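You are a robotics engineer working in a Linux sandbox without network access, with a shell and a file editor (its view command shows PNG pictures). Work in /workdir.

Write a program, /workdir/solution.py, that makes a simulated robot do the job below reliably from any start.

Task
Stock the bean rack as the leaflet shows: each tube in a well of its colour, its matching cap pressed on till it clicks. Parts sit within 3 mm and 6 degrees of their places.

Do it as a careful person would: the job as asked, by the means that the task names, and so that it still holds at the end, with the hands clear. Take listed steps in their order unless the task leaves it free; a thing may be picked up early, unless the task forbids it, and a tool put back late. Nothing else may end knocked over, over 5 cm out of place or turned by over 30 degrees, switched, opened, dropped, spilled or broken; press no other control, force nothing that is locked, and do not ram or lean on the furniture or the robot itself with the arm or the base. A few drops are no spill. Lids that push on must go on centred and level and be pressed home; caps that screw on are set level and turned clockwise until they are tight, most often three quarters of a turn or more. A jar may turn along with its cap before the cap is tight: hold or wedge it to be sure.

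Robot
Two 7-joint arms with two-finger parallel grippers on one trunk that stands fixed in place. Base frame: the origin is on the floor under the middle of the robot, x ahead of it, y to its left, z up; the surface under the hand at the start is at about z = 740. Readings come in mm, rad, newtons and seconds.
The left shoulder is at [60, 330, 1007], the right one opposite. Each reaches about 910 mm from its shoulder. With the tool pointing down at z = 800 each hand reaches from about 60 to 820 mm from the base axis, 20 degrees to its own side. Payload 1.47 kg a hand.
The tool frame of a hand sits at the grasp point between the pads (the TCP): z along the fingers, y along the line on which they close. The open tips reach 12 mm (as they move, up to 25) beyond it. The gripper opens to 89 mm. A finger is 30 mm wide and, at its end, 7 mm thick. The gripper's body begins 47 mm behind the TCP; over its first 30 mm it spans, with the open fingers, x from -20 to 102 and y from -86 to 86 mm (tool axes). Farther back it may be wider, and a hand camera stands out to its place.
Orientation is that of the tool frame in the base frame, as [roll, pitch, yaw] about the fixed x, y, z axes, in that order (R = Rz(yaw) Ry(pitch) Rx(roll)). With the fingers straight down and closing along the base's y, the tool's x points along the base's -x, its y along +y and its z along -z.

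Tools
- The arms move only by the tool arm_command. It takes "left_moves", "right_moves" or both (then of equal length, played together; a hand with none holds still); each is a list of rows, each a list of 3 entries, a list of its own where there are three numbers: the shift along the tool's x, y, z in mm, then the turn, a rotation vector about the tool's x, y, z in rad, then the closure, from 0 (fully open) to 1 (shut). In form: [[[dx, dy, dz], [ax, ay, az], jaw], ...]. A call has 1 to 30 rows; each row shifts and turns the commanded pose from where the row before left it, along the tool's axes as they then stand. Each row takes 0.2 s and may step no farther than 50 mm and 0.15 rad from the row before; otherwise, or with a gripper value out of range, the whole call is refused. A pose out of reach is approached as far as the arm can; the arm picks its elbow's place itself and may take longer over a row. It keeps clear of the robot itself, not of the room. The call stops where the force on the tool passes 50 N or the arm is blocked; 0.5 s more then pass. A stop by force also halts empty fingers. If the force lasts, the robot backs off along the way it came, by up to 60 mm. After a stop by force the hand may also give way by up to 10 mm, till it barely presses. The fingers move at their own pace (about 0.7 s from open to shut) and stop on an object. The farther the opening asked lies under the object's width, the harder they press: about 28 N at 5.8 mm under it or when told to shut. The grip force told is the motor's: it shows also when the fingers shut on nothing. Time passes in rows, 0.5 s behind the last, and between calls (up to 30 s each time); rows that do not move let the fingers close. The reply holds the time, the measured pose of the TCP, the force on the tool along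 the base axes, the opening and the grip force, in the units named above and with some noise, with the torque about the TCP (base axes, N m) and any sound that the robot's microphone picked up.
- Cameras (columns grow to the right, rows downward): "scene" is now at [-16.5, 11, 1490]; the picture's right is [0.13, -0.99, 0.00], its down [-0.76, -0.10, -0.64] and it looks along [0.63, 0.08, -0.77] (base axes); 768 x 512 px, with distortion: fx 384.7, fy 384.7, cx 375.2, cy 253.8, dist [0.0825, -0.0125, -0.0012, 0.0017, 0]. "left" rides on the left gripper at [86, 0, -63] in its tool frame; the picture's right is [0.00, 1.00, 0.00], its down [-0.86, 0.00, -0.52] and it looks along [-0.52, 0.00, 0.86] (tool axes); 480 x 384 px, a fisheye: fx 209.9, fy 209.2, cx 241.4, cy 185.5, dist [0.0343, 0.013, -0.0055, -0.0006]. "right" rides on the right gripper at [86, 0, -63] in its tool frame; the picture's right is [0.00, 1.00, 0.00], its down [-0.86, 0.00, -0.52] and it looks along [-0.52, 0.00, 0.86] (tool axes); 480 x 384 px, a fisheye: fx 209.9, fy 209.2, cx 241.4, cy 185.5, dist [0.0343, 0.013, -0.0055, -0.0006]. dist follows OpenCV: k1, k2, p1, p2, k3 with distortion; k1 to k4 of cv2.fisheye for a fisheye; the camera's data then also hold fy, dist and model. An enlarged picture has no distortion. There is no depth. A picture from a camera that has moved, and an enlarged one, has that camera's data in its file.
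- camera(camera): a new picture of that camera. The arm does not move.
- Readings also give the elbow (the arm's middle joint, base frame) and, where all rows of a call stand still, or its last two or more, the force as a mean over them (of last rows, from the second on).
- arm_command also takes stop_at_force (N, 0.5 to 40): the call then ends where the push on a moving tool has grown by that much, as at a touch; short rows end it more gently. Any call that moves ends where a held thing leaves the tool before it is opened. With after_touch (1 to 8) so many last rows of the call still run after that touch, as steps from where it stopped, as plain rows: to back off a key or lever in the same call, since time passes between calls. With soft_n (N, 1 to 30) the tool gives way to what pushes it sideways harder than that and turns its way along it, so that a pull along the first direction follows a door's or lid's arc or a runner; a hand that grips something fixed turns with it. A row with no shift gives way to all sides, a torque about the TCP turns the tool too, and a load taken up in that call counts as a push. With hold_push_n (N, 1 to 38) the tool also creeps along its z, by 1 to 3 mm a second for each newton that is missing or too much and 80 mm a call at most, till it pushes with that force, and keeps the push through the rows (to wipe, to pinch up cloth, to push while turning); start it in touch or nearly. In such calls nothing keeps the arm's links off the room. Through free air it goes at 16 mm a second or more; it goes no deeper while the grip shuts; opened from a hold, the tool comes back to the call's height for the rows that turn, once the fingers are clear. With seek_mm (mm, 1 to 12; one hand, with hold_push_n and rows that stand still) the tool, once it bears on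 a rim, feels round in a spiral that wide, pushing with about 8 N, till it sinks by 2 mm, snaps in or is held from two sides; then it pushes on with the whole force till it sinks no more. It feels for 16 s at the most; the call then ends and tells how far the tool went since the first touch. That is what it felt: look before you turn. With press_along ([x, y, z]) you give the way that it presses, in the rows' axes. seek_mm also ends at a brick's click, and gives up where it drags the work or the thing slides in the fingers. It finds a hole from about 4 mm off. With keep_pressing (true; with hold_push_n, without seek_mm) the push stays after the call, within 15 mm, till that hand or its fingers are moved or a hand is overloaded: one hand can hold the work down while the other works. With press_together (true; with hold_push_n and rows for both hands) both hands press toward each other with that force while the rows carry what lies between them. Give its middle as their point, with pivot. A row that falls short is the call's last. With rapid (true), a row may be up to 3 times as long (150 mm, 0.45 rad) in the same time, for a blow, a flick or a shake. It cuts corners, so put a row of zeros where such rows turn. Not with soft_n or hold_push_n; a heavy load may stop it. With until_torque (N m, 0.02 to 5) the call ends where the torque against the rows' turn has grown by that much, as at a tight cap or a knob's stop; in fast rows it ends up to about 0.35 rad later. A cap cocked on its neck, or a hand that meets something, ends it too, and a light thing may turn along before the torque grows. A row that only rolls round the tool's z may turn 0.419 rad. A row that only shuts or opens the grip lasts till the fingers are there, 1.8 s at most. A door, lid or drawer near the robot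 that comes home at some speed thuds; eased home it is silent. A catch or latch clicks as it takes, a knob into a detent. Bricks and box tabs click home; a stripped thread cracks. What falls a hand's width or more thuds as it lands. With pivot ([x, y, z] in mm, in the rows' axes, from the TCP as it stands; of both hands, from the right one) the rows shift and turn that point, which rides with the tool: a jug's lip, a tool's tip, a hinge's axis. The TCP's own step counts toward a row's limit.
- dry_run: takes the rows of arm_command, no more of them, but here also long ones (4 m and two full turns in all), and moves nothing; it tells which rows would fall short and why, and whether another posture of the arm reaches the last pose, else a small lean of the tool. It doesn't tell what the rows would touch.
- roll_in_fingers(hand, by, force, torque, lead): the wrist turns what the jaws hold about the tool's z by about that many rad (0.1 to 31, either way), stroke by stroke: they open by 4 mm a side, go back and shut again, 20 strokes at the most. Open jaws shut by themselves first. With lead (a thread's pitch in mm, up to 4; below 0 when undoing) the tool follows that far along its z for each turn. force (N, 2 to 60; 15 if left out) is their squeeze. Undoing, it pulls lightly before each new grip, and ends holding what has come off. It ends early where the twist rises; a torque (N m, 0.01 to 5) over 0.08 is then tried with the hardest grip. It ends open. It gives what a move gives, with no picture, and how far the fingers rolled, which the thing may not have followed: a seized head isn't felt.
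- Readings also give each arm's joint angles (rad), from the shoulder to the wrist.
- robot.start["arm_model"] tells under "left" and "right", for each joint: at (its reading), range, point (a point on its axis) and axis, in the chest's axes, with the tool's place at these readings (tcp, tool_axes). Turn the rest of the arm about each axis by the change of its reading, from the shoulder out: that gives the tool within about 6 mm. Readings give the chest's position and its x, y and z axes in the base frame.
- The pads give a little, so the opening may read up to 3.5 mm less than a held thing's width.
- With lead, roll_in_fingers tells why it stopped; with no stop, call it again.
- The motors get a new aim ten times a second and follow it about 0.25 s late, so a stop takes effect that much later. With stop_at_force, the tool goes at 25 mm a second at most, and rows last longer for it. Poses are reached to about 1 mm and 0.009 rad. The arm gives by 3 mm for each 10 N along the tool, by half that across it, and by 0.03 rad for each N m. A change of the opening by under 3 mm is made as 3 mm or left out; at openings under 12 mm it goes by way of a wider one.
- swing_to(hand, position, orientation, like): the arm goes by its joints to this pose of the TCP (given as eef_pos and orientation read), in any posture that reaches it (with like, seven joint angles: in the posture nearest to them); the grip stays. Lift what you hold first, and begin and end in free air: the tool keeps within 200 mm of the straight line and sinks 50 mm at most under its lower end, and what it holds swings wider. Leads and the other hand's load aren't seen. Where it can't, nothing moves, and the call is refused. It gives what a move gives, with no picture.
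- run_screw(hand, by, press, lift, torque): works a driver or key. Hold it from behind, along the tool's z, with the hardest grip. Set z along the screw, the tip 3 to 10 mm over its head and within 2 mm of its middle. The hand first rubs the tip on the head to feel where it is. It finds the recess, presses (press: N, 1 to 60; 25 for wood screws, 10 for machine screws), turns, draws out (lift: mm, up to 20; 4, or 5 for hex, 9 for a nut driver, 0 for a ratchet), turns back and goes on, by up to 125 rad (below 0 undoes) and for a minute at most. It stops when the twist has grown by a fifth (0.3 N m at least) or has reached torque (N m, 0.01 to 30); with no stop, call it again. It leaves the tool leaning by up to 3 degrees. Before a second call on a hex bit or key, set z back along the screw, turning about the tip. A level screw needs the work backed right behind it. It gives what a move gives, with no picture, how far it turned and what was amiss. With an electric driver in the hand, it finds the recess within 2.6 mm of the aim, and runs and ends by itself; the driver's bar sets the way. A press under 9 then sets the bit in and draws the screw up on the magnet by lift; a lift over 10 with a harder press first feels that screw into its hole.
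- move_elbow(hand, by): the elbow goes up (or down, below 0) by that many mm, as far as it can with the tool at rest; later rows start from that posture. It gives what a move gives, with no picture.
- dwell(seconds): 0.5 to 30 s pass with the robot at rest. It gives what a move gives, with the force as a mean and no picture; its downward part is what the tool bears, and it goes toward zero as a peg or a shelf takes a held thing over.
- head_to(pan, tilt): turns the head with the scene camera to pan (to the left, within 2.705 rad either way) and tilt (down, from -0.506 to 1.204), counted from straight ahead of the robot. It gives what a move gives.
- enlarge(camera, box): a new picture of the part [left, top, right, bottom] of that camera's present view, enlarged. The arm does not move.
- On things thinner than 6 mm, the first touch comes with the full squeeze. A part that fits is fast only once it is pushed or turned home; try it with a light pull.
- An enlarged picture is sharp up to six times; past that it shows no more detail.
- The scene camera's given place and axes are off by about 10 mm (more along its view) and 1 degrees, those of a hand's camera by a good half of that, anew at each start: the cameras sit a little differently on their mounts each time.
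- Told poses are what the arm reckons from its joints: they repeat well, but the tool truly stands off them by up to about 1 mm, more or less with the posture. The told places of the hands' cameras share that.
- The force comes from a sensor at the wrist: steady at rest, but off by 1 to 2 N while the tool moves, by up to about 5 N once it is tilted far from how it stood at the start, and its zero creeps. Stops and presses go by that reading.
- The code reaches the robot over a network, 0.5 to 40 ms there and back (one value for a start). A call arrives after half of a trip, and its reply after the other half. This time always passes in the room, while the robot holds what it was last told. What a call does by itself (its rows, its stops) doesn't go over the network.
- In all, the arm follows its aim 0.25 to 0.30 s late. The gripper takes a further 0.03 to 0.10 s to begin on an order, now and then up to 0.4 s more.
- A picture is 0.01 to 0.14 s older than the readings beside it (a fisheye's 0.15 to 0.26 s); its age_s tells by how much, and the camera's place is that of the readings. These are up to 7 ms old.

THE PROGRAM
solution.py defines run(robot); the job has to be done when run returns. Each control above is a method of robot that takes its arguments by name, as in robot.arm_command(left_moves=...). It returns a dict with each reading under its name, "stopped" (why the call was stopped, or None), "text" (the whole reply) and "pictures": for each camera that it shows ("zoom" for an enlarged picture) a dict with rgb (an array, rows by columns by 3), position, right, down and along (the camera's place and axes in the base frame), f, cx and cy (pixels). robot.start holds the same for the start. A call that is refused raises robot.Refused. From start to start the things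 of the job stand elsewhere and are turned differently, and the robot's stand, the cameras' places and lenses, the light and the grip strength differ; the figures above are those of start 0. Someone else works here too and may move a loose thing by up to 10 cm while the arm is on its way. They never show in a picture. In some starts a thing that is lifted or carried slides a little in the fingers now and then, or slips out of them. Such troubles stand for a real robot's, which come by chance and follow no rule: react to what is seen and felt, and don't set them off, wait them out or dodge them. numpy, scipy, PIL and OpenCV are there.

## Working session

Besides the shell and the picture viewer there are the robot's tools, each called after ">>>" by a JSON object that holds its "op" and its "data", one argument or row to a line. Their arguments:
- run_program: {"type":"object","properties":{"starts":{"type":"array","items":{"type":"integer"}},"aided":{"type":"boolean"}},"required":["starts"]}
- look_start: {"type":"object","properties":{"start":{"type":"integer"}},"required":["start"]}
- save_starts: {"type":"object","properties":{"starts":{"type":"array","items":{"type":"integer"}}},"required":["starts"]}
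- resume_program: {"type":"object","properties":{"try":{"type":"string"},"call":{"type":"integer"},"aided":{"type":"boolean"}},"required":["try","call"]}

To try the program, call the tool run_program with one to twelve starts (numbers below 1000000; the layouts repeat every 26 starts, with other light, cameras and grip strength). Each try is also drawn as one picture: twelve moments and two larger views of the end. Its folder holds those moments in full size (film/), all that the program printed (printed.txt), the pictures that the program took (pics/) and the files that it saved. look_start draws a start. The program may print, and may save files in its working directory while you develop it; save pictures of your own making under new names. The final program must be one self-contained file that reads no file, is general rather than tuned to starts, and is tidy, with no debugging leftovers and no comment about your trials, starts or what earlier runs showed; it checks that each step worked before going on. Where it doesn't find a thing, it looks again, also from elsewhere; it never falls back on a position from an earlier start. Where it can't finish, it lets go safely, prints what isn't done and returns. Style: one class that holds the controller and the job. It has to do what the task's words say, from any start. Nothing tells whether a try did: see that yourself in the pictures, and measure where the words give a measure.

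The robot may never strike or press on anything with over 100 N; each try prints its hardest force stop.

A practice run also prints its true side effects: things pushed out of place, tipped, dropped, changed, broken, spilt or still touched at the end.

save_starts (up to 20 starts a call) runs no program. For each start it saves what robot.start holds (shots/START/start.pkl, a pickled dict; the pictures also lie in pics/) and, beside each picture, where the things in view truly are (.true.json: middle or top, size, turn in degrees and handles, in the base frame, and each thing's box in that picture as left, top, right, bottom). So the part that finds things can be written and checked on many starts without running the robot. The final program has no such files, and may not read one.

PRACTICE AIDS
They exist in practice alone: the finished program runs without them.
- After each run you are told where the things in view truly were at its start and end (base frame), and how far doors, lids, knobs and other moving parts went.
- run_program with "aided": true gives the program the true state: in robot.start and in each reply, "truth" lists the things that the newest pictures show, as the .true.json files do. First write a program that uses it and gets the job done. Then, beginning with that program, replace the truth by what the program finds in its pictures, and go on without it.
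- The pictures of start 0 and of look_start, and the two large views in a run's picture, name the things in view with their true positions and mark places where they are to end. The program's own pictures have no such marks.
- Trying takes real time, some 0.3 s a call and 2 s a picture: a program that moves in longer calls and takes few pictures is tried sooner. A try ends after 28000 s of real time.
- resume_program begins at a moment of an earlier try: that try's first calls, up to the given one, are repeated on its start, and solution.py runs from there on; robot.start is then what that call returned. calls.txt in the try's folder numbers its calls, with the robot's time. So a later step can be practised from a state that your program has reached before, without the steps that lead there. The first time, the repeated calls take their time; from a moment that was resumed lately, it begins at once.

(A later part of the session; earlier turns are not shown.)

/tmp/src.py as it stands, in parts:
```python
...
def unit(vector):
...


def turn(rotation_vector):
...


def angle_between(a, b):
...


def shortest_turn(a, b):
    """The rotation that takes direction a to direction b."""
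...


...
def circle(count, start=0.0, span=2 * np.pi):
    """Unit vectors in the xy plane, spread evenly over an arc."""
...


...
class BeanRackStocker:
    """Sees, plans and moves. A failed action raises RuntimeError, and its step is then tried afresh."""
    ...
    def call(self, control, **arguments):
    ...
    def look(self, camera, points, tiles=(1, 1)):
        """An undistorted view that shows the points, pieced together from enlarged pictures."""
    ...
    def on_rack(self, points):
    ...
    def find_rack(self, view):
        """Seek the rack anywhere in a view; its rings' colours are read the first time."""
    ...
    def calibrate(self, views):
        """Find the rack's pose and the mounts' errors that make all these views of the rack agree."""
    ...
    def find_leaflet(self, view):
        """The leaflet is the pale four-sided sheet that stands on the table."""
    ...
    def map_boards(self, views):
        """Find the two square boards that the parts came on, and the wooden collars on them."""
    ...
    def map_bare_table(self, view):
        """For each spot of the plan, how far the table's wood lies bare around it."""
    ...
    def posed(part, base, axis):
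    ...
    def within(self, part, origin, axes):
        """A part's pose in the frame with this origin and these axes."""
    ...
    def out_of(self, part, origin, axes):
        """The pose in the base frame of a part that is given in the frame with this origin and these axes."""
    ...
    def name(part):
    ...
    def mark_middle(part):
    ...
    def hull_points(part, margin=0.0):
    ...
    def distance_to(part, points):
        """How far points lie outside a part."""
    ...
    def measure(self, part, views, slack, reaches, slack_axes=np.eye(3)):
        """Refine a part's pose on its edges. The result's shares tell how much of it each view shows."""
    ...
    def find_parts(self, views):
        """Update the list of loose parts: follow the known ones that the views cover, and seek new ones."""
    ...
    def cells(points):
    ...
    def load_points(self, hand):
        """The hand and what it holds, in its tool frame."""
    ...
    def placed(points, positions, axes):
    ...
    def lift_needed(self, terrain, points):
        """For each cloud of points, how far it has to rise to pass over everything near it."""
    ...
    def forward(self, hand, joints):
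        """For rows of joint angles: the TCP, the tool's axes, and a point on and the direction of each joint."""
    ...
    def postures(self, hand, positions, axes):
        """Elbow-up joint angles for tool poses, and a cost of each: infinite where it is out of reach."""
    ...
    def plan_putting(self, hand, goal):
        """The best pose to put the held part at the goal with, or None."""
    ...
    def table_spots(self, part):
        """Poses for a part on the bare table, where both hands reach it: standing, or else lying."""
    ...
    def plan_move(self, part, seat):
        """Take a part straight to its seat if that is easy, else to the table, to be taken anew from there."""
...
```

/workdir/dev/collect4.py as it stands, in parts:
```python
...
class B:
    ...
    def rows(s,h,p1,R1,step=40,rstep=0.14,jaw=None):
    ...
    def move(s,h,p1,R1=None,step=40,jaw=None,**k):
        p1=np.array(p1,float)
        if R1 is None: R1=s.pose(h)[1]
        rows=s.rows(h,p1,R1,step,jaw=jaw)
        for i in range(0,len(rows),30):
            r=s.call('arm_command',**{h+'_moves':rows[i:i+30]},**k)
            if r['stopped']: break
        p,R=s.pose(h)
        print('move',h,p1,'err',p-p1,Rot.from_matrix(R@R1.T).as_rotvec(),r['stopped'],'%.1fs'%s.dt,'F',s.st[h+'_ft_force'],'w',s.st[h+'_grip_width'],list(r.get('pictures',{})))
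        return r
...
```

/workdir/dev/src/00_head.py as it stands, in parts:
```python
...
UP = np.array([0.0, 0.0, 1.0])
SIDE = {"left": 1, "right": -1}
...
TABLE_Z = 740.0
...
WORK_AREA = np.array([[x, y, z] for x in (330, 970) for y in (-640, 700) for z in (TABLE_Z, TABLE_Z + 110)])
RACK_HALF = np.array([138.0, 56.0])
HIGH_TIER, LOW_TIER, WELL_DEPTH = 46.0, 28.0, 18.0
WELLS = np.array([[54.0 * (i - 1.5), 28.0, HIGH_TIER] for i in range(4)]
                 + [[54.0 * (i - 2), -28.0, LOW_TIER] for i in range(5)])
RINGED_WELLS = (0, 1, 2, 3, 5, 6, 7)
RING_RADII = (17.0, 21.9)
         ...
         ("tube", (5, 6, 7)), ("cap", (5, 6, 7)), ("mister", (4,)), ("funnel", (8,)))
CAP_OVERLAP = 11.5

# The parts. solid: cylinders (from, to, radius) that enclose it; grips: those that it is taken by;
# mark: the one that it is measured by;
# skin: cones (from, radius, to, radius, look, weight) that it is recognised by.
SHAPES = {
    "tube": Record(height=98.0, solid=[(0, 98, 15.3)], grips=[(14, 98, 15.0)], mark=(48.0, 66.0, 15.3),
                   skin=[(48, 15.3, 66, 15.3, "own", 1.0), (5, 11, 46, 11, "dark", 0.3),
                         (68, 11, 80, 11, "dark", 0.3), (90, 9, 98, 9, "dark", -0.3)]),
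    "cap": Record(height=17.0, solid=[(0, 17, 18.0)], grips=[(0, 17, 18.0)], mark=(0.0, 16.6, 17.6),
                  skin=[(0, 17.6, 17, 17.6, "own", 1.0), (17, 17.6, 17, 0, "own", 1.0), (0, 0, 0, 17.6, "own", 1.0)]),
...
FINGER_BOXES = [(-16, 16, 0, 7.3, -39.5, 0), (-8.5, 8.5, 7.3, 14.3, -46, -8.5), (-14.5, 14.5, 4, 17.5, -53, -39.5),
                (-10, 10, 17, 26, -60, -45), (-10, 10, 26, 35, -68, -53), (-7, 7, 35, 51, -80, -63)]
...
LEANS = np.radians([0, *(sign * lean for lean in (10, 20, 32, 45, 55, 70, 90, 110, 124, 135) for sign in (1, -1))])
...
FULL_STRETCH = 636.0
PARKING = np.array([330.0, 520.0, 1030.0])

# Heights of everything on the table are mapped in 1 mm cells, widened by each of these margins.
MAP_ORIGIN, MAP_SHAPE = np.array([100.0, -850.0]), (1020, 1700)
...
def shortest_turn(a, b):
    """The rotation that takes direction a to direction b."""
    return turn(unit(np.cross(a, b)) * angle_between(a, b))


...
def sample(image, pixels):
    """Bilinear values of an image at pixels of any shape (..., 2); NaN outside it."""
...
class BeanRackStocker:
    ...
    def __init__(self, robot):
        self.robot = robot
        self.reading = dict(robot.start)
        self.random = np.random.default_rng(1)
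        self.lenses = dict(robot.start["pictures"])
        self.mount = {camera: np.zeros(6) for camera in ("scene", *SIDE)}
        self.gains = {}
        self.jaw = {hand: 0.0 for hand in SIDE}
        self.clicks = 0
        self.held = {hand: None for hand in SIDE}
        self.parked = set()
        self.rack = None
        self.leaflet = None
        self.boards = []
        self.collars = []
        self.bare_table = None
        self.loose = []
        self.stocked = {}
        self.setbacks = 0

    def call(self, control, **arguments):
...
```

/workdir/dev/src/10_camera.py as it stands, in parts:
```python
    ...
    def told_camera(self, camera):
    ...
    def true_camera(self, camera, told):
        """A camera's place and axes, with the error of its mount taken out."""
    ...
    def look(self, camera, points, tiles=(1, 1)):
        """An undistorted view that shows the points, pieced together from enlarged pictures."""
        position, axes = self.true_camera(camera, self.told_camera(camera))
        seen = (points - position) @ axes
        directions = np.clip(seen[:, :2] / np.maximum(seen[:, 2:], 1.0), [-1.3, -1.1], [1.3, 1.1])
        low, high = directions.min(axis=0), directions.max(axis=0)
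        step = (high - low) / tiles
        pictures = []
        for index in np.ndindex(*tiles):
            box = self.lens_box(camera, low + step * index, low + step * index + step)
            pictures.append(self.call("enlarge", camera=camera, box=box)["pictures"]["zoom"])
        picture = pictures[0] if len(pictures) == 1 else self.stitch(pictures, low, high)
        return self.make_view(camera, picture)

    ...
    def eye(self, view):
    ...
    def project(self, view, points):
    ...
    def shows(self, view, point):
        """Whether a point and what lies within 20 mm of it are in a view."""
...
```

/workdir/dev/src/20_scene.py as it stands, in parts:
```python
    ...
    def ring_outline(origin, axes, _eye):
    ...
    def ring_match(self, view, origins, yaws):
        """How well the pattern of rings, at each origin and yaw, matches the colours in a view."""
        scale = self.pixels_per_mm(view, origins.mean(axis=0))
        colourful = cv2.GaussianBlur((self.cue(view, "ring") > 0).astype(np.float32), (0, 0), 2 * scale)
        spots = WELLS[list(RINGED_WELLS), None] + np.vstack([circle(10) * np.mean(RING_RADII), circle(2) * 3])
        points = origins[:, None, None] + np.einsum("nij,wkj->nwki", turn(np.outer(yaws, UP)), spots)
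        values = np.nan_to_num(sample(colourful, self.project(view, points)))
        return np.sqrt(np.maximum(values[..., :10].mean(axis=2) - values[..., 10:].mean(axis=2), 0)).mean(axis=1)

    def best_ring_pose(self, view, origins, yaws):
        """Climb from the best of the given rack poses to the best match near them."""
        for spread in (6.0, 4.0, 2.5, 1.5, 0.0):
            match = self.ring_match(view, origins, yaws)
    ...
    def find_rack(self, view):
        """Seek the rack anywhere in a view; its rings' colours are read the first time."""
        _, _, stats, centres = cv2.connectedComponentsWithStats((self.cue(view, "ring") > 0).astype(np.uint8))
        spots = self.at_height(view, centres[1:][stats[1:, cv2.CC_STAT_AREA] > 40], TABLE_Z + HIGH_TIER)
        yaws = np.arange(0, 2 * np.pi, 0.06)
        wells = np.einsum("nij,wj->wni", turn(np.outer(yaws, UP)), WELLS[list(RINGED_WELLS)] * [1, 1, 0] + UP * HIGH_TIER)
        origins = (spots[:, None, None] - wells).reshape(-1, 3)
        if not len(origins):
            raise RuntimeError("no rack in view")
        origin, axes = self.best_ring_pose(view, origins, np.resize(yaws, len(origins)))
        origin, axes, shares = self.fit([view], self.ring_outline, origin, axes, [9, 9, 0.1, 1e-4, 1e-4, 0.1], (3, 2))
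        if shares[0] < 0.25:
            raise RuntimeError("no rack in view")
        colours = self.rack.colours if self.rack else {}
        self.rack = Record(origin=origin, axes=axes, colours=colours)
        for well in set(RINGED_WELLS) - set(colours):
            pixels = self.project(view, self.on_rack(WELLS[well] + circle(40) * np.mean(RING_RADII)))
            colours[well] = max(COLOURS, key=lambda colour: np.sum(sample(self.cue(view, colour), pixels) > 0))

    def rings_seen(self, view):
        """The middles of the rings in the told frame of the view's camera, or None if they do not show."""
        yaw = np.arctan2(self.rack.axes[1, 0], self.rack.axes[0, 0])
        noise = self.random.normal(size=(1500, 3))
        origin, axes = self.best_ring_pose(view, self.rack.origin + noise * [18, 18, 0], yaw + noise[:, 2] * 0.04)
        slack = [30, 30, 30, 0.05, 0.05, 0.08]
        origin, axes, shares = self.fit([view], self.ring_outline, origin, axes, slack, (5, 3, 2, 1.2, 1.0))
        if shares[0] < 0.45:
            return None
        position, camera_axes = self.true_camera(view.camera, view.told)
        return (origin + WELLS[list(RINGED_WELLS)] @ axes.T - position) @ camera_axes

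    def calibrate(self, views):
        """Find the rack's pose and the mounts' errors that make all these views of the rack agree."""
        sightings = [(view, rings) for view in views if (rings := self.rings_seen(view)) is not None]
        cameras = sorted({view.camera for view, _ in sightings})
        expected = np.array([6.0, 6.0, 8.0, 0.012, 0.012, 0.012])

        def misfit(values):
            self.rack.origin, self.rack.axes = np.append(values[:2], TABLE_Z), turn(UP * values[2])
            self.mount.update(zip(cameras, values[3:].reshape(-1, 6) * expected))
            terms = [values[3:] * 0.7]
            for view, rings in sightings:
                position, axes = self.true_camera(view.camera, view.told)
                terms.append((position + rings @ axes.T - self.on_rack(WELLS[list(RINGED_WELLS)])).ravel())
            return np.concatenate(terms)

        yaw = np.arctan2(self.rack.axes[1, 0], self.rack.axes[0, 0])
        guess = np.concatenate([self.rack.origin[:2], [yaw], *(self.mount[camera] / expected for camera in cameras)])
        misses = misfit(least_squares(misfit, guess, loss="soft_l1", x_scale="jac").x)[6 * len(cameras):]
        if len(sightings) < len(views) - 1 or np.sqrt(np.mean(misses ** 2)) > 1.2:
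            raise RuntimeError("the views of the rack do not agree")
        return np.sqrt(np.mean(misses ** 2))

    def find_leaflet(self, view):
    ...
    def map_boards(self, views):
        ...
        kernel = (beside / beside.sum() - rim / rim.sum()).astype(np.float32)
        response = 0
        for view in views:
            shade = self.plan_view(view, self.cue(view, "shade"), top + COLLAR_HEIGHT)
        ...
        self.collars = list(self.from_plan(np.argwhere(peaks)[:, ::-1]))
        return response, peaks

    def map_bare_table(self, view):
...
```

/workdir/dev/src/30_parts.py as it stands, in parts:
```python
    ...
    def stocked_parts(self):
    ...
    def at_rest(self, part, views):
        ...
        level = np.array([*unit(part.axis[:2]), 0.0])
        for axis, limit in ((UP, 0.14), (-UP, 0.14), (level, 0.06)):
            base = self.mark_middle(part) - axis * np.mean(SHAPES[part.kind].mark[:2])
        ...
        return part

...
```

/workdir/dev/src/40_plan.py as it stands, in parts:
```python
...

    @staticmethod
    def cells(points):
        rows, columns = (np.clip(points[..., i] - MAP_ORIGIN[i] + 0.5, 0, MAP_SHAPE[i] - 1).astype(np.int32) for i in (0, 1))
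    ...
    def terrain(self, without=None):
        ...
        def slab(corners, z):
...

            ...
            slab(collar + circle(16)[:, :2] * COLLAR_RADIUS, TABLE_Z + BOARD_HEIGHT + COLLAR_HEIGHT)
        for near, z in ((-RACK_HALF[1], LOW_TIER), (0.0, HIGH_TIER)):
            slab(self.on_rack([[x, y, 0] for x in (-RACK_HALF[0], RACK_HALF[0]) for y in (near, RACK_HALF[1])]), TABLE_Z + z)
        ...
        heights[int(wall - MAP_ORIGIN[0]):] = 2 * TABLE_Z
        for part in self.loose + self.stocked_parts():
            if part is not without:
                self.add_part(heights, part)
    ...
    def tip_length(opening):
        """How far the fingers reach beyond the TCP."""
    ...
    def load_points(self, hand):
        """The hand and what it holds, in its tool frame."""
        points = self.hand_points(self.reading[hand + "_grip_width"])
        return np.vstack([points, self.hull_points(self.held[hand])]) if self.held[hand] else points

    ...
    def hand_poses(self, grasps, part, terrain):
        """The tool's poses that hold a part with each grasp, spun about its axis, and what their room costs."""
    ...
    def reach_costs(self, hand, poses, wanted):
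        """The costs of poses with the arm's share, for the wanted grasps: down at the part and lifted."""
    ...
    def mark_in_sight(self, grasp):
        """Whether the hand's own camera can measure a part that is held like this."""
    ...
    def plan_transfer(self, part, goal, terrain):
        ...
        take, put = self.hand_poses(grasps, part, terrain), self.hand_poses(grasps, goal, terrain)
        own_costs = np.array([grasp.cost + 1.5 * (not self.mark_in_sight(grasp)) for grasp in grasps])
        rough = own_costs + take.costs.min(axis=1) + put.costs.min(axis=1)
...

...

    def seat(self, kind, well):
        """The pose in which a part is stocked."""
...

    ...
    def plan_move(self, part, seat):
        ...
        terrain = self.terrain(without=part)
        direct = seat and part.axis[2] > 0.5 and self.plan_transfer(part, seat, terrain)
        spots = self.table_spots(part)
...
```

```bash
cd /workdir/dev; df -h /workdir /tmp | cat; free -g; python3 - <<'E'
import pickle
for s in range(13):
    d=pickle.load(open(f'/workdir/shots/{s}/start.pkl','rb'))
    print(s,d['head pan, tilt'],d['pictures']['scene']['position'].round(),d['left_eef_pos'],d['right_eef_pos'],d['chest position'])
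print(d.keys())
E
cat > src/50_arm.py <<'E'

    # ------------------------------------------------------------------ moving

    def command(self, hand, rows, **options):
        """Play rows on one arm. Returns why they were cut short, or None."""
        self.parked.discard(hand)
        for first in range(0, len(rows), 30):
            reply = self.call("arm_command", **{hand + "_moves": rows[first:first + 30]}, **options)
            self.check_hold(hand)
            if reply["stopped"]:
                return reply["stopped"]
        return None

    def check_hold(self, hand):
        part = self.held[hand]
        if part and self.reading[hand + "_grip_width"] < 9:
            self.held[hand] = None
            raise RuntimeError(f"the {self.name(part)} slipped out of the fingers")

    def open_to(self, hand, opening):
        self.jaw[hand] = float(np.clip(1 - opening / FULL_OPENING, 0, 1))
        self.command(hand, [[[0, 0, 0], [0, 0, 0], self.jaw[hand]]])

    def glide(self, hand, shift, axes=None, step=45.0, **options):
        """Shift the tool along a straight line, turning it to the axes if any are given."""
        frame = self.pose(hand)[1]
        spin = np.zeros(3) if axes is None else Rotation.from_matrix(frame.T @ axes).as_rotvec()
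        count = int(max(np.linalg.norm(shift) / step, np.linalg.norm(spin) / 0.14)) + 1
        shifts = shift @ frame @ turn(np.outer(np.arange(count) / count, spin)) / count
        return self.command(hand, [[row.tolist(), (spin / count).tolist(), self.jaw[hand]] for row in shifts], **options)

    def steer(self, hand, target, axes, point=np.zeros(3), tolerance=0.5, **options):
        """Bring a point of the tool frame to the target. Returns why that was cut short, or None."""
        for attempt in range(5):
            position, frame = self.pose(hand)
            turning = Rotation.from_matrix(frame.T @ axes).magnitude() > 0.012
            shift = target - position - (axes if turning else frame) @ point
            if not turning and np.linalg.norm(shift * [1, 1, 0.5]) < tolerance:
                break
            if stopped := self.glide(hand, shift * (0.8 if attempt else 1), axes if turning else None, **options):
                return stopped
        return None

    def overhead(self, hand, position, axes):
        """A tool position raised to cruising height, or as far towards that as the arm reaches."""
        lowest = position[2] + np.min(self.load_points(hand) @ axes[2])
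        positions = position + np.outer(np.linspace(max(CRUISING_Z - lowest, 0), 0, 8), UP)
        reachable = np.isfinite(self.postures(hand, positions, np.tile(axes, (8, 1, 1)))[1])
        return positions[np.argmax(reachable)] if reachable.any() else position

    def rise(self, hand):
        """Lift the hand straight up, clear of everything near it."""
        position, axes = self.pose(hand)
        lift = max(self.lift_needed(self.terrain(), position + self.load_points(hand) @ axes.T), 0)
        target = self.overhead(hand, position + UP * min(lift, 200), axes)
        if target[2] > position[2] + 6:
            self.steer(hand, target, axes, tolerance=3, step=15)

    def swing(self, hand, position, axes):
        """Swing through free air to a pose, by way of a higher one where something is in the way."""
        self.rise(hand)
        terrain, load = self.terrain(), self.load_points(hand)
        start = np.array(self.reading[hand + "_joint angles"])
        end = self.postures(hand, position[None], axes[None])[0][0]
        for detour in np.linspace(0, 1, 80):
            via = (start + end) / 2 + detour * (UP_AND_IN + 0.25 * self.random.normal(size=7))
            path = np.vstack([np.linspace(start, via, 14), np.linspace(via, end, 14)])
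            lifts = self.lift_needed(terrain, self.placed(load, *self.forward(hand, path)[:2]))
            if lifts.max() <= max(8, lifts[0], lifts[-1]):
                break
        else:
            raise RuntimeError("no free way for the arm")
        stops = [(*(pose[0] for pose in self.forward(hand, via[None])[:2]), via)] * bool(detour) + [(position, axes, end)]
        self.parked.discard(hand)
        for stop, frame, joints in stops:
            reply = self.call("swing_to", hand=hand, position=stop.tolist(), like=joints.tolist(),
                              orientation=Rotation.from_matrix(frame).as_euler("xyz").tolist())
            self.check_hold(hand)
            if reply["stopped"]:
                raise RuntimeError(reply["stopped"])

    def park(self, hand):
        if hand not in self.parked:
            self.swing(hand, PARKING * [1, SIDE[hand], 1], turn(UP * 0.6 * SIDE[hand]) @ FINGERS_DOWN)
            self.parked.add(hand)

    def travel(self, hand, position, axes):
        """Go to a pose, or to cruising height over it, with the other hand out of the way."""
        self.park("left" if hand == "right" else "right")
        self.swing(hand, self.overhead(hand, position, axes), axes)

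    def hidden(self, terrain, target, eyes):
        """For each eye, whether something stands between it and the target."""
        rays = target + unit(eyes - target)[:, None] * np.arange(30, 170, 5.0)[:, None]
        return np.any(rays[..., 2] < terrain[2][self.cells(rays)], axis=1)

    def look_from(self, hand, target, offset, yaw, radius, part=None):
        """A view of the target's surroundings, from a free place near this offset and yaw of the hand."""
        terrain, count = self.terrain(without=part), 200
        noise = self.random.normal(size=(count, 4)) * np.linspace(0, 1, count)[:, None]
        elsewhere = turn(UP * self.random.normal() * 0.2 * min(self.setbacks, 3))
        eyes = target + np.linalg.norm(offset) * unit(elsewhere @ unit(offset) + 0.35 * noise[:, :3])
        axes = turn(np.outer(yaw + 0.6 * noise[:, 3], UP)) @ FINGERS_DOWN
        axes = shortest_turn(axes @ CLEAR_SIGHT, target - eyes) @ axes
        positions = eyes - axes @ CAMERA_AT
        points = self.placed(self.load_points(hand), positions, axes)
        costs = self.postures(hand, positions, axes)[1] + 2 * np.sum(noise ** 2, axis=1)
        costs += 8 * self.hidden(terrain, target, eyes) * (part is not None)
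        costs[(self.lift_needed(terrain, points) > -10) | (points[..., 2].min(axis=1) < CRUISING_Z)] = np.inf
        if np.isinf(costs.min()):
            raise RuntimeError("no place to look from")
        self.travel(hand, positions[np.argmin(costs)], axes[np.argmin(costs)])
        return self.look(hand, np.vstack([target + circle(16) * radius, target + UP * 70]), (2, 2))

    def bearing(self, hand, point):
        """The direction from a hand's shoulder to a point, as an angle."""
        return np.arctan2(point[1] - SHOULDER[1] * SIDE[hand], point[0] - SHOULDER[0])
E
cat > src/60_job.py <<'E'

    # ------------------------------------------------------------------ looking around

    def get_ready(self):
        """Find the rack and the leaflet, and calibrate all three cameras on the rack's rings."""
        for hand in SIDE:
            self.park(hand)
        self.call("head_to", pan=0.1 * self.random.normal() * min(self.setbacks, 1), tilt=HEAD_TILT)
        self.lenses["scene"] = self.call("camera", camera="scene")["pictures"]["scene"]
        self.find_rack(self.look("scene", WORK_AREA, (3, 2)))
        backdrop = self.look("scene", LEAFLET_AREA)
        self.find_leaflet(backdrop)
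        middle = self.rack.origin + UP * LOW_TIER
        views = [self.look("scene", middle + circle(16) * 170)]
        for hand, side in SIDE.items():
            for x, y, z, yaw in CALIBRATION_VIEWS:
                views.append(self.look_from(hand, middle, [x, y * side, z], self.bearing(hand, middle) + yaw * side, 135))
        self.calibrate(views)
        self.find_leaflet(backdrop)

    def survey(self):
        """Look over the whole table, each half with the scene camera and twice with its hand's."""
        for hand in SIDE:
            self.park(hand)
        self.follow_rack(self.look("scene", self.on_rack(circle(16) * 190 + UP * 60)))
        halves = {}
        for hand, side in SIDE.items():
            middle = np.array([self.rack.origin[0] + 20, self.rack.origin[1] + 290 * side, TABLE_Z + 30])
            halves[hand] = middle, [self.look("scene", middle + circle(16) * 380, (2, 2))]
        self.map_bare_table(self.look("scene", WORK_AREA * [0.6, 1, 1]))
        for hand, (middle, views) in halves.items():
            for x, y, z in SURVEY_VIEWS:
                offset = np.array([x, y * SIDE[hand], z])
                views.append(self.look_from(hand, middle, offset, 0.7 * self.bearing(hand, middle + offset), 300))
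        self.map_boards([view for _, views in halves.values() for view in views])
        for _, views in halves.values():
            self.find_parts(views)

    def look_closely(self, hand, target, part=None):
        """Two near views of a place, from either side of the way to the hand's shoulder."""
        yaw = self.bearing(hand, target)
        return [self.look_from(hand, target, turn(UP * (yaw + side)) @ [-150, 0, 235], yaw, 125, part) for side in (-1, 1)]

    def inspect(self, hand, part):
        """Measure a loose part and its neighbours from near by."""
        place = self.mark_middle(part)
        self.find_parts(self.look_closely(hand, place, part))
        for other in self.loose:
            if self.name(other) == self.name(part) and np.linalg.norm(self.mark_middle(other) - place) < 25:
                return other
        raise RuntimeError(f"the {self.name(part)} is no longer where it was")

    def measure_held(self, hand, view):
        """Measure how the part sits in the fingers. Returns whether it has slid."""
        pose, held = self.pose(hand), self.held[hand]
        expected = self.out_of(held, *pose)
        part = self.measure(expected, [view], [2, 0.6, 2, 0.004, 0.012, 0.004], (3, 2, 1), pose[1])
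        slid = self.measure(expected, [view], [8, 0.6, 8, 0.004, 0.3, 0.004], (9, 6, 4, 2, 1), pose[1])
        if slid.shares[0] > part.shares[0] + 0.1:
            part = slid
        if part.shares[0] < 0.35:
            return False
        self.held[hand] = self.within(part, *pose)
        self.held[hand].width = held.width
        return np.linalg.norm(part.base - expected.base) > 3 or angle_between(part.axis, expected.axis) > 0.05

    def held_base(self, hand):
        return self.out_of(self.held[hand], *self.pose(hand)).base

    def seen_at(self, seat, views):
        """The part as the views show it upright in its seat, or None if it is not there."""
        part = self.measure(seat, views, [2, 2, 1, 0.004, 0.004, 0.004], (4, 3, 2, 1.5))
        return part if part.shares.max() > 0.4 and np.linalg.norm(part.base - seat.base) < 4 else None

    # ------------------------------------------------------------------ handling

    def choose(self, seat):
        """Plan the next move towards filling a seat: of a part that belongs there, or of one that blocks it."""
        parts = [part for part in self.loose if self.name(part) == self.name(seat)]
        if not parts:
            raise RuntimeError(f"no {self.name(seat)} in view")
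        parts.sort(key=lambda part: part.base[0] - 300 * part.axis[2] + 150 * self.setbacks * self.random.random())
        gaps = [min(self.distance_to(other, self.hull_points(part)).min() for part in parts) for other in self.loose]
        blockers = [self.loose[index] for index in np.argsort(gaps)[len(parts):] if gaps[index] < 70]
        for part, goal in [(part, seat) for part in parts] + [(part, None) for part in blockers]:
            if plan := self.plan_move(part, goal):
                if plan := self.plan_move(self.inspect(plan.hand, part), goal):
                    return plan
                break
        raise RuntimeError(f"no room to take a {self.name(seat)}")

    def take(self, plan):
        hand, part = plan.hand, plan.part
        self.travel(hand, plan.position + UP * plan.lift, plan.axes)
        self.open_to(hand, plan.grasp.width + FINGER_PLAY)
        view = self.look(hand, self.hull_points(part, 15))
        seen = self.measure(part, [view], [1.5, 1.5, 0.3, 0.002, 0.002, 0.01], (4, 3, 2, 1.5))
        if seen.shares[0] < 0.3:
            if not self.hidden(self.terrain(without=part), self.mark_middle(part), self.eye(view)[None])[0]:
                raise RuntimeError(f"the {self.name(part)} is no longer where it was")
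            seen = part
        position = plan.position + self.mark_middle(seen) - self.mark_middle(part)
        self.steer(hand, position + UP * (plan.lift - 15), plan.axes, tolerance=1)
        if self.steer(hand, position, plan.axes, tolerance=0.8, step=3, stop_at_force=4):
            if self.pose(hand)[0][2] > position[2] + 2.5:
                raise RuntimeError(f"the fingers met something on their way to the {self.name(part)}")
            self.glide(hand, UP * 1.2)
        self.open_to(hand, 0)
        if abs(self.reading[hand + "_grip_width"] - plan.grasp.width) > 3.5:
            self.open_to(hand, plan.grasp.width + FINGER_PLAY)
            raise RuntimeError(f"the fingers did not close on the {self.name(part)}")
        held = self.within(seen, *self.pose(hand))
        self.held[hand] = self.posed(held, held.base * [1, 0, 1], held.axis * [1, 0, 1])
        self.held[hand].width = plan.grasp.width
        self.loose = [other for other in self.loose if other is not part]
        self.rise(hand)

    def carry(self, hand, goal):
        """Bring the held part over its goal, allowing for any slide in the fingers. Returns how to put it."""
        for _ in range(3):
            put = self.plan_putting(hand, goal)
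            if not put:
                break
            self.travel(hand, put.position + UP * put.lift, put.axes)
            if not self.measure_held(hand, self.look(hand, self.hull_points(self.out_of(self.held[hand], *self.pose(hand)), 12))):
                return put
        raise RuntimeError(f"the {self.name(goal)} cannot be put down as it is held")

    def let_go(self, hand):
        opening = self.reading[hand + "_grip_width"] + FINGER_PLAY
        self.held[hand] = None
        self.open_to(hand, opening)

    def set_down(self, hand, goal):
        axes = self.carry(hand, goal).axes
        point = self.held[hand].base
        touched = (self.steer(hand, goal.base + UP * 8, axes, point, tolerance=2, step=5, stop_at_force=4)
                   or self.glide(hand, -UP * 16, step=1, stop_at_force=3))
        if not touched or self.held_base(hand)[2] > goal.base[2] + 14:
            raise RuntimeError("the table is not where it should be under the part")
        self.let_go(hand)
        self.loose.append(goal)
        goal.support = 0.5
        self.rise(hand)

    def aim(self, hand, kind, well):
        """The seat as the hand's camera sees it, in the same view as the part that is held over it."""
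        held = self.out_of(self.held[hand], *self.pose(hand))
        view = self.look(hand, np.vstack([self.hull_points(held, 5), self.on_rack(WELLS[well] + circle(12) * 85)]), (2, 2))
        if self.measure_held(hand, view):
            raise RuntimeError(f"the {self.name(held)} slid in the fingers")
        height = self.follow_rack(view)
        seat = self.seat(kind, well)
        seat.base[2] += height
        if kind == "cap":
            tube = Record(kind="tube", colour=seat.colour, base=seat.base - UP * (SHAPES["tube"].height - CAP_OVERLAP), axis=UP)
            seat.base += self.measure(tube, [view], [0.7, 0.7, 0.2, 1e-4, 1e-4, 1e-4], (2, 1.5, 1)).base - tube.base
        return seat

    def feel_in(self, hand, seat, axes):
        """Tap the held part lightly at the likeliest places of the opening till it goes in."""
        depth = CAP_OVERLAP if seat.kind == "cap" else WELL_DEPTH
        offsets = np.array([[x, y, 0] for x, y in product(np.arange(-4, 4.1, 0.25), repeat=2)])

        def chance(places):
            return 0.95 / (1 + np.exp((np.linalg.norm(offsets[:, :2] - places[..., None, :2], axis=-1) - 0.85) / 0.15))

        belief, chances, drift = (1 + np.sum(offsets ** 2, axis=1) / 3) ** -2.5, chance(offsets), np.zeros(3)
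        for _ in range(10):
            above = seat.base + offsets[np.argmax(chances @ belief)] + UP * (depth + 3.5)
            self.steer(hand, above - drift, axes, self.held[hand].base, tolerance=0.35, step=3)
            start = self.held_base(hand)
            self.glide(hand, -UP * 9, step=0.7, stop_at_force=2.5)
            reached = self.held_base(hand)
            if reached[2] < seat.base[2] + depth - 3.5:
                self.glide(hand, UP * (seat.base[2] - reached[2] - 2), step=1.5, stop_at_force=4)
                return True
            belief = belief * (1 - chance(reached - seat.base))
            drift = 0.5 * drift + 0.5 * (reached - start) * [1, 1, 0]
            self.glide(hand, UP * 4)
        return False

    def put_in(self, hand, kind, well):
        """Put the held part in its seat and see that it sits there."""
        axes = self.carry(hand, self.seat(kind, well)).axes
        self.follow_rack(self.look(hand, self.on_rack(WELLS[well] + circle(12) * 130)))
        for _ in range(3):
            above = self.seat(kind, well).base + UP * (WELL_DEPTH + 18)
            if self.steer(hand, above, axes, self.held[hand].base, tolerance=1, step=5, stop_at_force=4):
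                raise RuntimeError(f"something is in the way of well {well}")
            seat = self.aim(hand, kind, well)
            if self.feel_in(hand, seat, axes):
                break
        else:
            raise RuntimeError(f"the {self.name(seat)} does not go in")
        self.let_go(hand)
        self.stocked[kind, well] = self.within(self.seat(kind, well), self.rack.origin, self.rack.axes)
        self.rise(hand)
        self.confirm(hand, kind, well)

    def confirm(self, hand, kind, well):
        """See that a part sits in its seat, from where the hand is or else from two other places."""
        seat = self.seat(kind, well)
        views = [self.look(hand, np.vstack([self.hull_points(seat, 10), self.on_rack(WELLS[well] + circle(12) * 85)]), (2, 2))]
        self.follow_rack(views[0])
        part = self.seen_at(self.seat(kind, well), views)
        part = part or self.seen_at(self.seat(kind, well), self.look_closely(hand, self.mark_middle(seat)))
        if not part:
            del self.stocked[kind, well]
            raise RuntimeError(f"the {self.name(seat)} is not in its seat")
        self.stocked[kind, well].base[:2] = self.within(part, self.rack.origin, self.rack.axes).base[:2]

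    def press(self, well):
        """Press a cap home with the shut fingers' tips, harder and harder till it clicks."""
        cap = self.seat("cap", well)
        plan = self.plan_press(cap)
        hand = plan.hand
        self.travel(hand, plan.position + UP * plan.lift, plan.axes)
        self.open_to(hand, 0)
        seen = self.seen_at(cap, [self.look(hand, self.hull_points(cap, 15))])
        if not seen:
            raise RuntimeError(f"the {self.name(cap)} is not on its tube")
        position = plan.position + (seen.base - cap.base) * [1, 1, 0]
        self.steer(hand, position, plan.axes, step=15)
        at_rest = self.call("dwell", seconds=0.5)[hand + "_ft_force"][2]
        self.glide(hand, -UP * (PRESS_GAP + 3), step=1.5)
        shifts = []
        for _ in range(20):
            push = self.reading[hand + "_ft_force"][2] - at_rest
            if self.clicks or push > HARDEST_PRESS - 1.5:
                break
            shifts.append((position - self.pose(hand)[0]) * [0.9, 0.9, 0] - UP * min(3.5, 0.3 * (HARDEST_PRESS - push)))
            if self.glide(hand, shifts[-1]):
                break
        self.glide(hand, UP * 2 - sum(shifts, np.zeros(3)), step=6)
        self.rise(hand)
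        if not self.clicks:
            raise RuntimeError(f"the {self.name(cap)} did not click")
        self.clicked.add(well)

    # ------------------------------------------------------------------ the job

    def done(self, kind, well):
        return (kind, well) in self.stocked and (kind != "cap" or well in self.clicked)

    def stock(self, kind, well):
        for hand in SIDE:
            if held := self.held[hand]:
                spots = [spot for spot in self.table_spots(held) if self.plan_putting(hand, spot)]
                if not spots:
                    raise RuntimeError(f"no place to put the {self.name(held)} down")
                self.set_down(hand, spots[0])
        for _ in range(5):
            if (kind, well) in self.stocked:
                break
            seat = self.seat(kind, well)
            plan = self.choose(seat)
            self.take(plan)
            self.clicks = 0
            if plan.goal is seat:
                self.put_in(plan.hand, kind, well)
            else:
                self.set_down(plan.hand, plan.goal)
        if kind == "cap" and (kind, well) in self.stocked:
            self.press(well)
        if not self.done(kind, well):
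            raise RuntimeError(f"no way to bring a {kind} to well {well}")

    def persist(self, action, *arguments):
        """Try an action till it works, looking over the table anew after each setback."""
        for self.setbacks in range(TRIES):
            try:
                if self.setbacks and self.bare_table is not None:
                    self.survey()
                action(*arguments)
                return True
            except (RuntimeError, self.robot.Refused) as trouble:
                print("Setback:", trouble)
        return False

    def run(self):
        seats = [(kind, well) for kind, wells in STEPS for well in wells]
        if self.persist(self.get_ready) and self.persist(self.survey):
            for kind, well in seats:
                if kind != "cap" or self.done("tube", well):
                    self.persist(self.stock, kind, well)
        for hand in SIDE:
            self.park(hand)
        undone = [f"{kind} at well {well}" for kind, well in seats if not self.done(kind, well)]
        print("Not done: " + ", ".join(undone) if undone else "The rack is stocked.")


def run(robot):
    BeanRackStocker(robot).run()
E
```

```text
Filesystem      Size  Used Avail Use% Mounted on
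/dev/vda        252G  1.9G   80G   3% /
/dev/vda        252G  1.9G   80G   3% /
               total        used        free      shared  buff/cache   available
Mem:               3           0           3           0           0           3
Swap:              0           0           0
0 [0.127, 0.88] [ -16.   11. 1490.] [360.5, 153.2, 1100.6] [426.5, -179.0, 1032.3] [-0.0, -0.1, 1007.1]
1 [0.33, 0.895] [ -21.   28. 1489.] [492.3, 433.4, 1061.0] [462.7, 6.3, 992.7] [-0.1, 0.1, 1007.2]
2 [0.124, 0.878] [ -16.   11. 1490.] [400.7, 231.2, 1101.6] [450.0, -109.6, 1009.5] [-0.1, 0.0, 1007.1]
3 [0.122, 0.855] [ -15.   11. 1492.] [407.4, 220.1, 1097.3] [472.9, -639.5, 998.3] [0.2, 0.0, 1007.0]
4 [-0.122, 0.899] [ -16.  -11. 1486.] [418.8, 197.0, 1034.6] [531.1, -247.5, 994.3] [0.1, 0.1, 1007.0]
5 [0.054, 0.833] [ -13.    5. 1494.] [353.2, 168.7, 1092.6] [571.6, -249.9, 992.6] [-0.0, 0.0, 1006.9]
6 [0.215, 0.911] [ -20.   18. 1487.] [384.2, 258.4, 1102.0] [451.5, -101.8, 1037.9] [-0.2, -0.1, 1006.9]
7 [0.213, 0.878] [ -18.   18. 1490.] [476.0, 429.0, 1016.4] [458.2, -65.1, 999.9] [0.0, 0.1, 1007.1]
8 [0.031, 0.894] [ -17.    3. 1489.] [418.0, 199.0, 1021.1] [445.5, -124.9, 1025.5] [-0.0, 0.0, 1007.0]
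9 [0.051, 0.84] [ -13.    4. 1494.] [432.8, 165.5, 1075.1] [441.6, -139.4, 1048.3] [0.0, -0.0, 1006.9]
10 [0.03, 0.894] [ -17.    2. 1489.] [398.7, 235.1, 1036.3] [375.9, -111.3, 1099.1] [0.1, 0.1, 1006.9]
11 [0.058, 0.869] [ -15.    5. 1491.] [456.0, 199.6, 1047.9] [443.1, -133.8, 1063.9] [-0.1, 0.0, 1007.0]
12 [-0.033, 0.873] [ -15.   -3. 1491.] [463.5, 265.2, 993.2] [449.3, -110.7, 1009.2] [0.2, 0.0, 1006.8]
dict_keys(['stopped', 'text', 't', 'left_eef_pos', 'left_orientation', 'left_ft_force', 'left_ft_torque', 'left_grip_width', 'left_grip_force', 'left_joint angles', 'left_elbow', 'right_eef_pos', 'right_orientation', 'right_ft_force', 'right_ft_torque', 'right_grip_width', 'right_grip_force', 'right_joint angles', 'right_elbow', 'chest position', 'chest axes', 'head pan, tilt', 'pictures', 'arm_model'])
```

```bash
cd /workdir/dev; python3 - <<'E'
import re
def sub(f,a,b,n=1):
    s=open(f).read(); assert s.count(a)>=1,(f,a); open(f,'w').write(s.replace(a,b) if n==0 else s.replace(a,b,n))
H='src/00_head.py'
sub(H,'''RACK_HALF =''','''LEAFLET_AREA = np.array([[x, y, z] for x in (620, 1050) for y in (-480, 480) for z in (TABLE_Z, TABLE_Z + 340)])
RACK_HALF =''')
sub(H,'''CAP_OVERLAP = 11.5
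''','''CAP_OVERLAP = 11.5
PRESS_GAP, HARDEST_PRESS = 6.0, 43.0
TRIES = 6
''')
sub(H,'''PARKING = np.array([330.0, 520.0, 1030.0])
''','''FINGERS_DOWN = np.diag([1.0, -1.0, -1.0])

# The left arm; the right one is its mirror image. Views are offsets of the hand's camera from what it looks at.
SHOULDER = np.array([60.0, 330.0, 1007.0])
PARKING = np.array([330.0, 520.0, 1030.0])
CRUISING_Z = TABLE_Z + 135
UP_AND_IN = np.array([0.0, -0.8, 0.0, 0.4, 0.0, 0.0, 0.0])
HEAD_TILT = 0.86
CALIBRATION_VIEWS = ((-60, 130, 290, 1.2), (-140, 0, 210, 0.0), (-90, -110, 260, -1.2), (-60, 140, 340, 0.0))
SURVEY_VIEWS = ((-110, -220, 330), (-90, 240, 330))
''')
sub(H,"return turn(unit(np.cross(a, b)) * angle_between(a, b))","return turn(unit(np.cross(a, b)) * angle_between(a, b)[..., None])")
sub(H,"        self.stocked = {}\n","        self.stocked = {}\n        self.clicked = set()\n")
C='src/10_camera.py'
sub(C,'''        position, axes = self.true_camera(camera, self.told_camera(camera))
''','''        self.call("dwell", seconds=0.5)
        position, axes = self.true_camera(camera, self.told_camera(camera))
''')
S='src/20_scene.py'
sub(S,'''        spots = WELLS[list(RINGED_WELLS), None] + np.vstack([circle(10) * np.mean(RING_RADII), circle(2) * 3])
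        points = origins[:, None, None] + np.einsum("nij,wkj->nwki", turn(np.outer(yaws, UP)), spots)
        values = np.nan_to_num(sample(colourful, self.project(view, points)))
        return np.sqrt(np.maximum(values[..., :10].mean(axis=2) - values[..., 10:].mean(axis=2), 0)).mean(axis=1)
''','''        spots = WELLS[list(RINGED_WELLS), None] + np.vstack([circle(10) * np.mean(RING_RADII), circle(2) * 3])
        match = 0.0
        for ring in spots:
            points = origins[:, None] + ring @ turn(np.outer(-yaws, UP))
            values = np.nan_to_num(sample(colourful, self.project(view, points)))
            match += np.sqrt(np.maximum(values[:, :10].mean(axis=1) - values[:, 10:].mean(axis=1), 0))
        return match
''')
sub(S,'''        yaws = np.arange(0, 2 * np.pi, 0.06)
''','''        spots = spots[np.all((spots > WORK_AREA[0]) & (spots < WORK_AREA[-1]), axis=1)]
        yaws = np.arange(0, 2 * np.pi, 0.06)
''')
sub(S,'''    def rings_seen(self, view):''','''    def follow_rack(self, view):
        """Update the rack's pose on the rings that a view shows. Returns how much higher it seems to stand."""
        points = self.ring_outline(self.rack.origin, self.rack.axes, None)[0][0]
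        rays = points[:, None] + unit(self.eye(view) - points)[:, None] * np.arange(2, 200, 6.0)[:, None]
        visible = np.isfinite(sample(view.rgb, self.project(view, points))[:, 0])
        for part in self.stocked_parts() + [self.held_part(hand) for hand in SIDE if self.held[hand]]:
            visible &= self.distance_to(part, rays).min(axis=1) > 0.5
        if visible.sum() < 30:
            return 0.0

        def visible_outline(*frame):
            return [(*(column[visible] for column in piece[:3]), piece[3]) for piece in self.ring_outline(*frame)]

        slack = [2.5, 2.5, 0.8, 1e-4, 1e-4, 0.01]
        origin, axes, shares = self.fit([view], visible_outline, self.rack.origin, self.rack.axes, slack, (3, 2, 1.2, 1))
        if shares[0] < 0.4:
            raise RuntimeError("the rack is no longer where it was")
        self.rack.origin, self.rack.axes = np.append(origin[:2], TABLE_Z), turn(UP * np.arctan2(axes[1, 0], axes[0, 0]))
        return origin[2] - TABLE_Z

    def rings_seen(self, view):''')
sub(S,"        return np.sqrt(np.mean(misses ** 2))\n","")
sub(S,"        return response, peaks\n","")
P='src/30_parts.py'
sub(P,'''    @staticmethod
    def name(part):''','''    def held_part(self, hand):
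        return self.out_of(self.held[hand], *self.pose(hand))

    @staticmethod
    def name(part):''')
sub(P,"for axis, limit in ((UP, 0.14), (-UP, 0.14), (level, 0.06)):","for axis, limit in ((UP, 0.18), (-UP, 0.18), (level, 0.06)):")
L='src/40_plan.py'
s=open(L).read()
a=s.index("        for near, z in ((-RACK_HALF[1]"); b=s.index("        for part in self.loose + self.stocked_parts():\n            if part is not without")
s=s[:a]+'''        if self.leaflet:
            for near, z in ((-RACK_HALF[1], LOW_TIER), (0.0, HIGH_TIER)):
                slab(self.on_rack(list(product(RACK_HALF[0] * np.array([-1, 1]), (near, RACK_HALF[1]), [0]))), TABLE_Z + z)
            foot, top = self.leaflet.corners[:2], self.leaflet.corners[2:]
            for share in np.linspace(0, 1, 60):
                edge = foot + (top - foot) * share
                slab(np.vstack([edge, top - self.leaflet.normal * 200]), edge[:, 2].max() + 5)
            wall = max(top[:, 0].max() + 45, WORK_AREA[-1, 0])
            heights[int(wall - MAP_ORIGIN[0]):] = 2 * TABLE_Z
'''+s[b:]
open(L,'w').write(s)
sub(L,'''    def seat(self, kind, well):''','''    def plan_press(self, cap):
        """The best hand and pose that hold the shut fingers' tips just over the middle of a cap."""
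        touches = []
        for lean in LEANS[np.abs(LEANS) < 0.9]:
            axis = np.array([0, np.sin(lean), -np.cos(lean)])
            edge = np.array([0, -FINGER_BOXES[0][3] * np.sign(lean), self.tip_length(0)])
            touches.append(self.posed(cap, edge - axis * (SHAPES["cap"].height + PRESS_GAP), axis))
            touches[-1].width = 0.0
        poses, plans = self.hand_poses(touches, cap, self.terrain()), []
        for hand in SIDE:
            costs = self.reach_costs(hand, poses, np.full(len(touches), True)) + 0.5 * (hand in self.parked)
            best = np.unravel_index(np.argmin(costs), costs.shape)
            plans.append(Record(hand=hand, cost=costs[best], position=poses.positions[best], axes=poses.axes[best],
                                lift=poses.lifts[best]))
        plan = min(plans, key=lambda plan: plan.cost)
        if np.isinf(plan.cost):
            raise RuntimeError(f"no room to press the {self.name(cap)}")
        return plan

    def seat(self, kind, well):''')
sub(L,"direct = seat and part.axis[2] > 0.5 and","direct = seat and part.axis[2] > 0.99 and")
sub(L,"own_costs = np.array([grasp.cost + 1.5 * (not self.mark_in_sight(grasp)) for grasp in grasps])","own_costs = np.array([grasp.cost + 1.5 * (not self.mark_in_sight(grasp)) for grasp in grasps])")
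J='src/60_job.py'
s=open(J).read()
a=s.index("        self.follow_rack(self.look(\"scene\", self.on_rack(circle(16) * 190"); b=s.index("    def look_closely")
s=s[:a]+'''        overview = self.look("scene", WORK_AREA, (3, 2))
        try:
            self.follow_rack(overview)
        except RuntimeError:
            self.find_rack(overview)
        self.map_bare_table(self.look("scene", WORK_AREA * [0.6, 1, 1]))
        halves = {hand: [] for hand in SIDE}
        for hand, side in SIDE.items():
            middle = self.rack.origin + [20, 290 * side, 30]
            for offset in np.array(SURVEY_VIEWS) * [1, side, 1]:
                halves[hand].append(self.look_from(hand, middle, offset, 0.7 * self.bearing(hand, middle + offset), 300))
        self.map_boards([overview, *halves["left"], *halves["right"]])
        for views in halves.values():
            self.find_parts([overview, *views])

'''+s[b:]
s=s.replace('''    def held_base(self, hand):
        return self.out_of(self.held[hand], *self.pose(hand)).base

''','').replace("self.held_base(hand)","self.held_part(hand).base").replace("self.out_of(self.held[hand], *self.pose(hand))","self.held_part(hand)")
open(J,'w').write(s)
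E
cat > debug.py <<'E'


# ======================================================================== development only
import sys, time, pickle, traceback, os, resource
np.set_printoptions(precision=2, suppress=True, linewidth=170)
TRUE_KIND = {'bean tube': 'tube', 'tube cap': 'cap', 'bean mister': 'mister', 'dosing funnel': 'funnel'}
Base = BeanRackStocker


class Dev(Base):
    n = 0
    truth = []
    recent = []

    def log(self, *a):
        print('%4d %6.1f' % (self.n, self.reading['t']), *a)

    def call(self, control, **arguments):
        r = Base.call(self, control, **arguments)
        self.n += 1
        if r.get('truth') and r.get('pictures'):
            self.truth = r['truth']
        extra = [l for l in r['text'].split('\n') if l.startswith('heard')]
        if extra or (r['stopped'] and 'as much as was asked' not in r['stopped']):
            self.log('   !', control, r['stopped'], extra)
        return r

    def brief(self, p):
        s = '%s %s t%.1f' % (self.name(p), p.base.round(1), np.degrees(angle_between(p.axis, UP)))
        if hasattr(p, 'shares'):
            s += ' sh%s' % p.shares
        c = p.base + p.axis * SHAPES[p.kind].height / 2
        ts = [t for t in self.truth if TRUE_KIND.get(t['name']) == p.kind and np.linalg.norm(c - t['centre']) < 20]
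        if ts:
            s += ' err%s tt%s' % ((c - ts[0]['centre']).round(1), ts[0]['tilt'])
        return s

    def look(self, *a, **k):
        v = Base.look(self, *a, **k)
        v.n = self.n
        self.recent = self.recent[-3:] + [Record(camera=v.camera, told=v.told, f=v.f, centre=v.centre, n=v.n, maps={},
                                                 rgb=np.nan_to_num(v.rgb * 0.7).clip(0, 255).astype(np.uint8))]
        return v

    def dump(self, tag, last=1):
        state = {k: getattr(self, k) for k in 'rack leaflet boards collars loose mount held stocked clicked gains jaw parked setbacks'.split()}
        state['reading'] = {k: v for k, v in self.reading.items() if k not in ('pictures', 'arm_model')}
        if tag in ('survey', 'fail'):
            state['bare_table'] = self.bare_table
        views = [dict(v.__dict__, rgb=cv2.imencode('.png', v.rgb)[1]) for v in self.recent[len(self.recent) - last:]]
        pickle.dump((state, views), open('s%04d_%s.pkl' % (self.n, tag), 'wb'))

    def calibrate(self, views):
        Base.calibrate(self, views)
        self.log('calibrated', self.rack.origin, np.degrees(np.arctan2(self.rack.axes[1, 0], self.rack.axes[0, 0])).round(1),
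                 {c: m * [1, 1, 1, 1e3, 1e3, 1e3] for c, m in self.mount.items()})

    def survey(self):
        Base.survey(self)
        self.log('survey', len(self.loose), '+', len(self.stocked), 'boards', len(self.boards), len(self.collars), 'cpu %.0f' % time.process_time())
        if not self.stocked:
            for p in self.loose:
                print('      ', self.brief(p))
        self.dump('survey', 4)

    def stock(self, kind, well):
        self.log('=====', kind, well, 'try', self.setbacks, 'cpu %.0f' % time.process_time())
        try:
            Base.stock(self, kind, well)
        except (RuntimeError, self.robot.Refused) as e:
            self.log('FAIL', kind, well, e)
            self.dump('fail', 4)
            raise

    def inspect(self, hand, part):
        self.dump('preinspect', 0)
        p = Base.inspect(self, hand, part)
        self.dump('inspect', 2)
        self.log('inspect', hand, self.brief(p), 'moved', (p.base - part.base).round(1), len(self.loose))
        return p

    def take(self, plan):
        g = plan.grasp
        self.log('take', plan.hand, 'cost %.1f lean %.0f tilt %.0f grade %d lift %.0f' % (plan.cost, np.degrees(np.arctan2(g.axis[0], -g.axis[2])),
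                 np.degrees(angle_between(plan.axes[:, 2], -UP)), plan.grade, plan.lift), 'base', g.base.round(1), '->', plan.goal.base.round(), plan.goal.axis)
        Base.take(self, plan)
        self.log('   held', self.held[plan.hand].base, 'w', self.reading[plan.hand + '_grip_width'])

    def measure(self, part, views, slack, reaches, slack_axes=np.eye(3)):
        p = Base.measure(self, part, views, slack, reaches, slack_axes)
        who = sys._getframe(1).f_code.co_name
        if who in ('take', 'aim', 'seen_at', 'measure_held'):
            R = self.pose(views[0].camera)[1] if views[0].camera in SIDE else np.eye(3)
            self.log('   ', who, self.brief(p), 'dtool', (p.base - part.base) @ R, 'dang %.1f' % np.degrees(angle_between(p.axis, part.axis)))
            if who in ('take', 'seen_at'):
                self.dump(who, len(views))
        return p

    def measure_held(self, hand, view):
        self.dump('held')
        return Base.measure_held(self, hand, view)

    def fit(self, *a, **k):
        self.last_fit = Base.fit(self, *a, **k)
        return self.last_fit

    def follow_rack(self, view):
        o, self.last_fit = self.rack.origin, None
        h = Base.follow_rack(self, view)
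        self.log('    rack', view.camera, (self.rack.origin - o)[:2], 'h %.2f' % h, self.last_fit and self.last_fit[2])
        return h

    def feel_in(self, hand, seat, axes):
        self.seat_now = seat
        return Base.feel_in(self, hand, seat, axes)

    def glide(self, hand, shift, axes=None, step=45.0, **options):
        who = sys._getframe(1).f_code.co_name
        before = self.held[hand] and self.held_part(hand).base
        r = Base.glide(self, hand, shift, axes, step, **options)
        if who == 'feel_in' and options:
            R = self.pose(hand)[1]
            d = self.held_part(hand).base - self.seat_now.base
            x = unit(R[:, 0] * [1, 1, 0])
            self.log('    tap', self.seat_now.kind, 'from', (before - self.seat_now.base)[:2], 'at', d, 'tool', np.array([d @ x, d @ np.cross(x, UP)]), bool(r),
                     self.reading[hand + '_ft_force'], self.reading[hand + '_ft_torque'])
        if who in ('press', 'set_down'):
            self.log('    ' + who, self.pose(hand)[0], self.reading[hand + '_ft_force'], bool(r))
        return r


def run(robot):
    sys.stdout = open('out.txt', 'w', buffering=1)
    job = Dev(robot)
    try:
        job.run()
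    except Exception:
        traceback.print_exc(file=sys.stdout)
        job.dump('fail', 4)
    job.log('END cpu %.0f rss %d' % (time.process_time(), resource.getrusage(resource.RUSAGE_SELF).ru_maxrss / 1024))
E
cat > build.py <<'E'
import glob,sys
s=''.join(open(f).read() for f in sorted(glob.glob('/workdir/dev/src/*.py')))
if 'final' not in sys.argv: s+=open('/workdir/dev/debug.py').read()
for a in sys.argv[1:]:
    if a.endswith('.py'): s+='\n\n'+open(a).read()
compile(s,'solution','exec'); open('/workdir/solution.py','w').write(s); print(len(s.split('\n')),'lines')
E
python3 build.py; python3 -m pyflakes ../solution.py 2>&1 | head
```

```text
1614 lines
python3.13: No module named pyflakes
```

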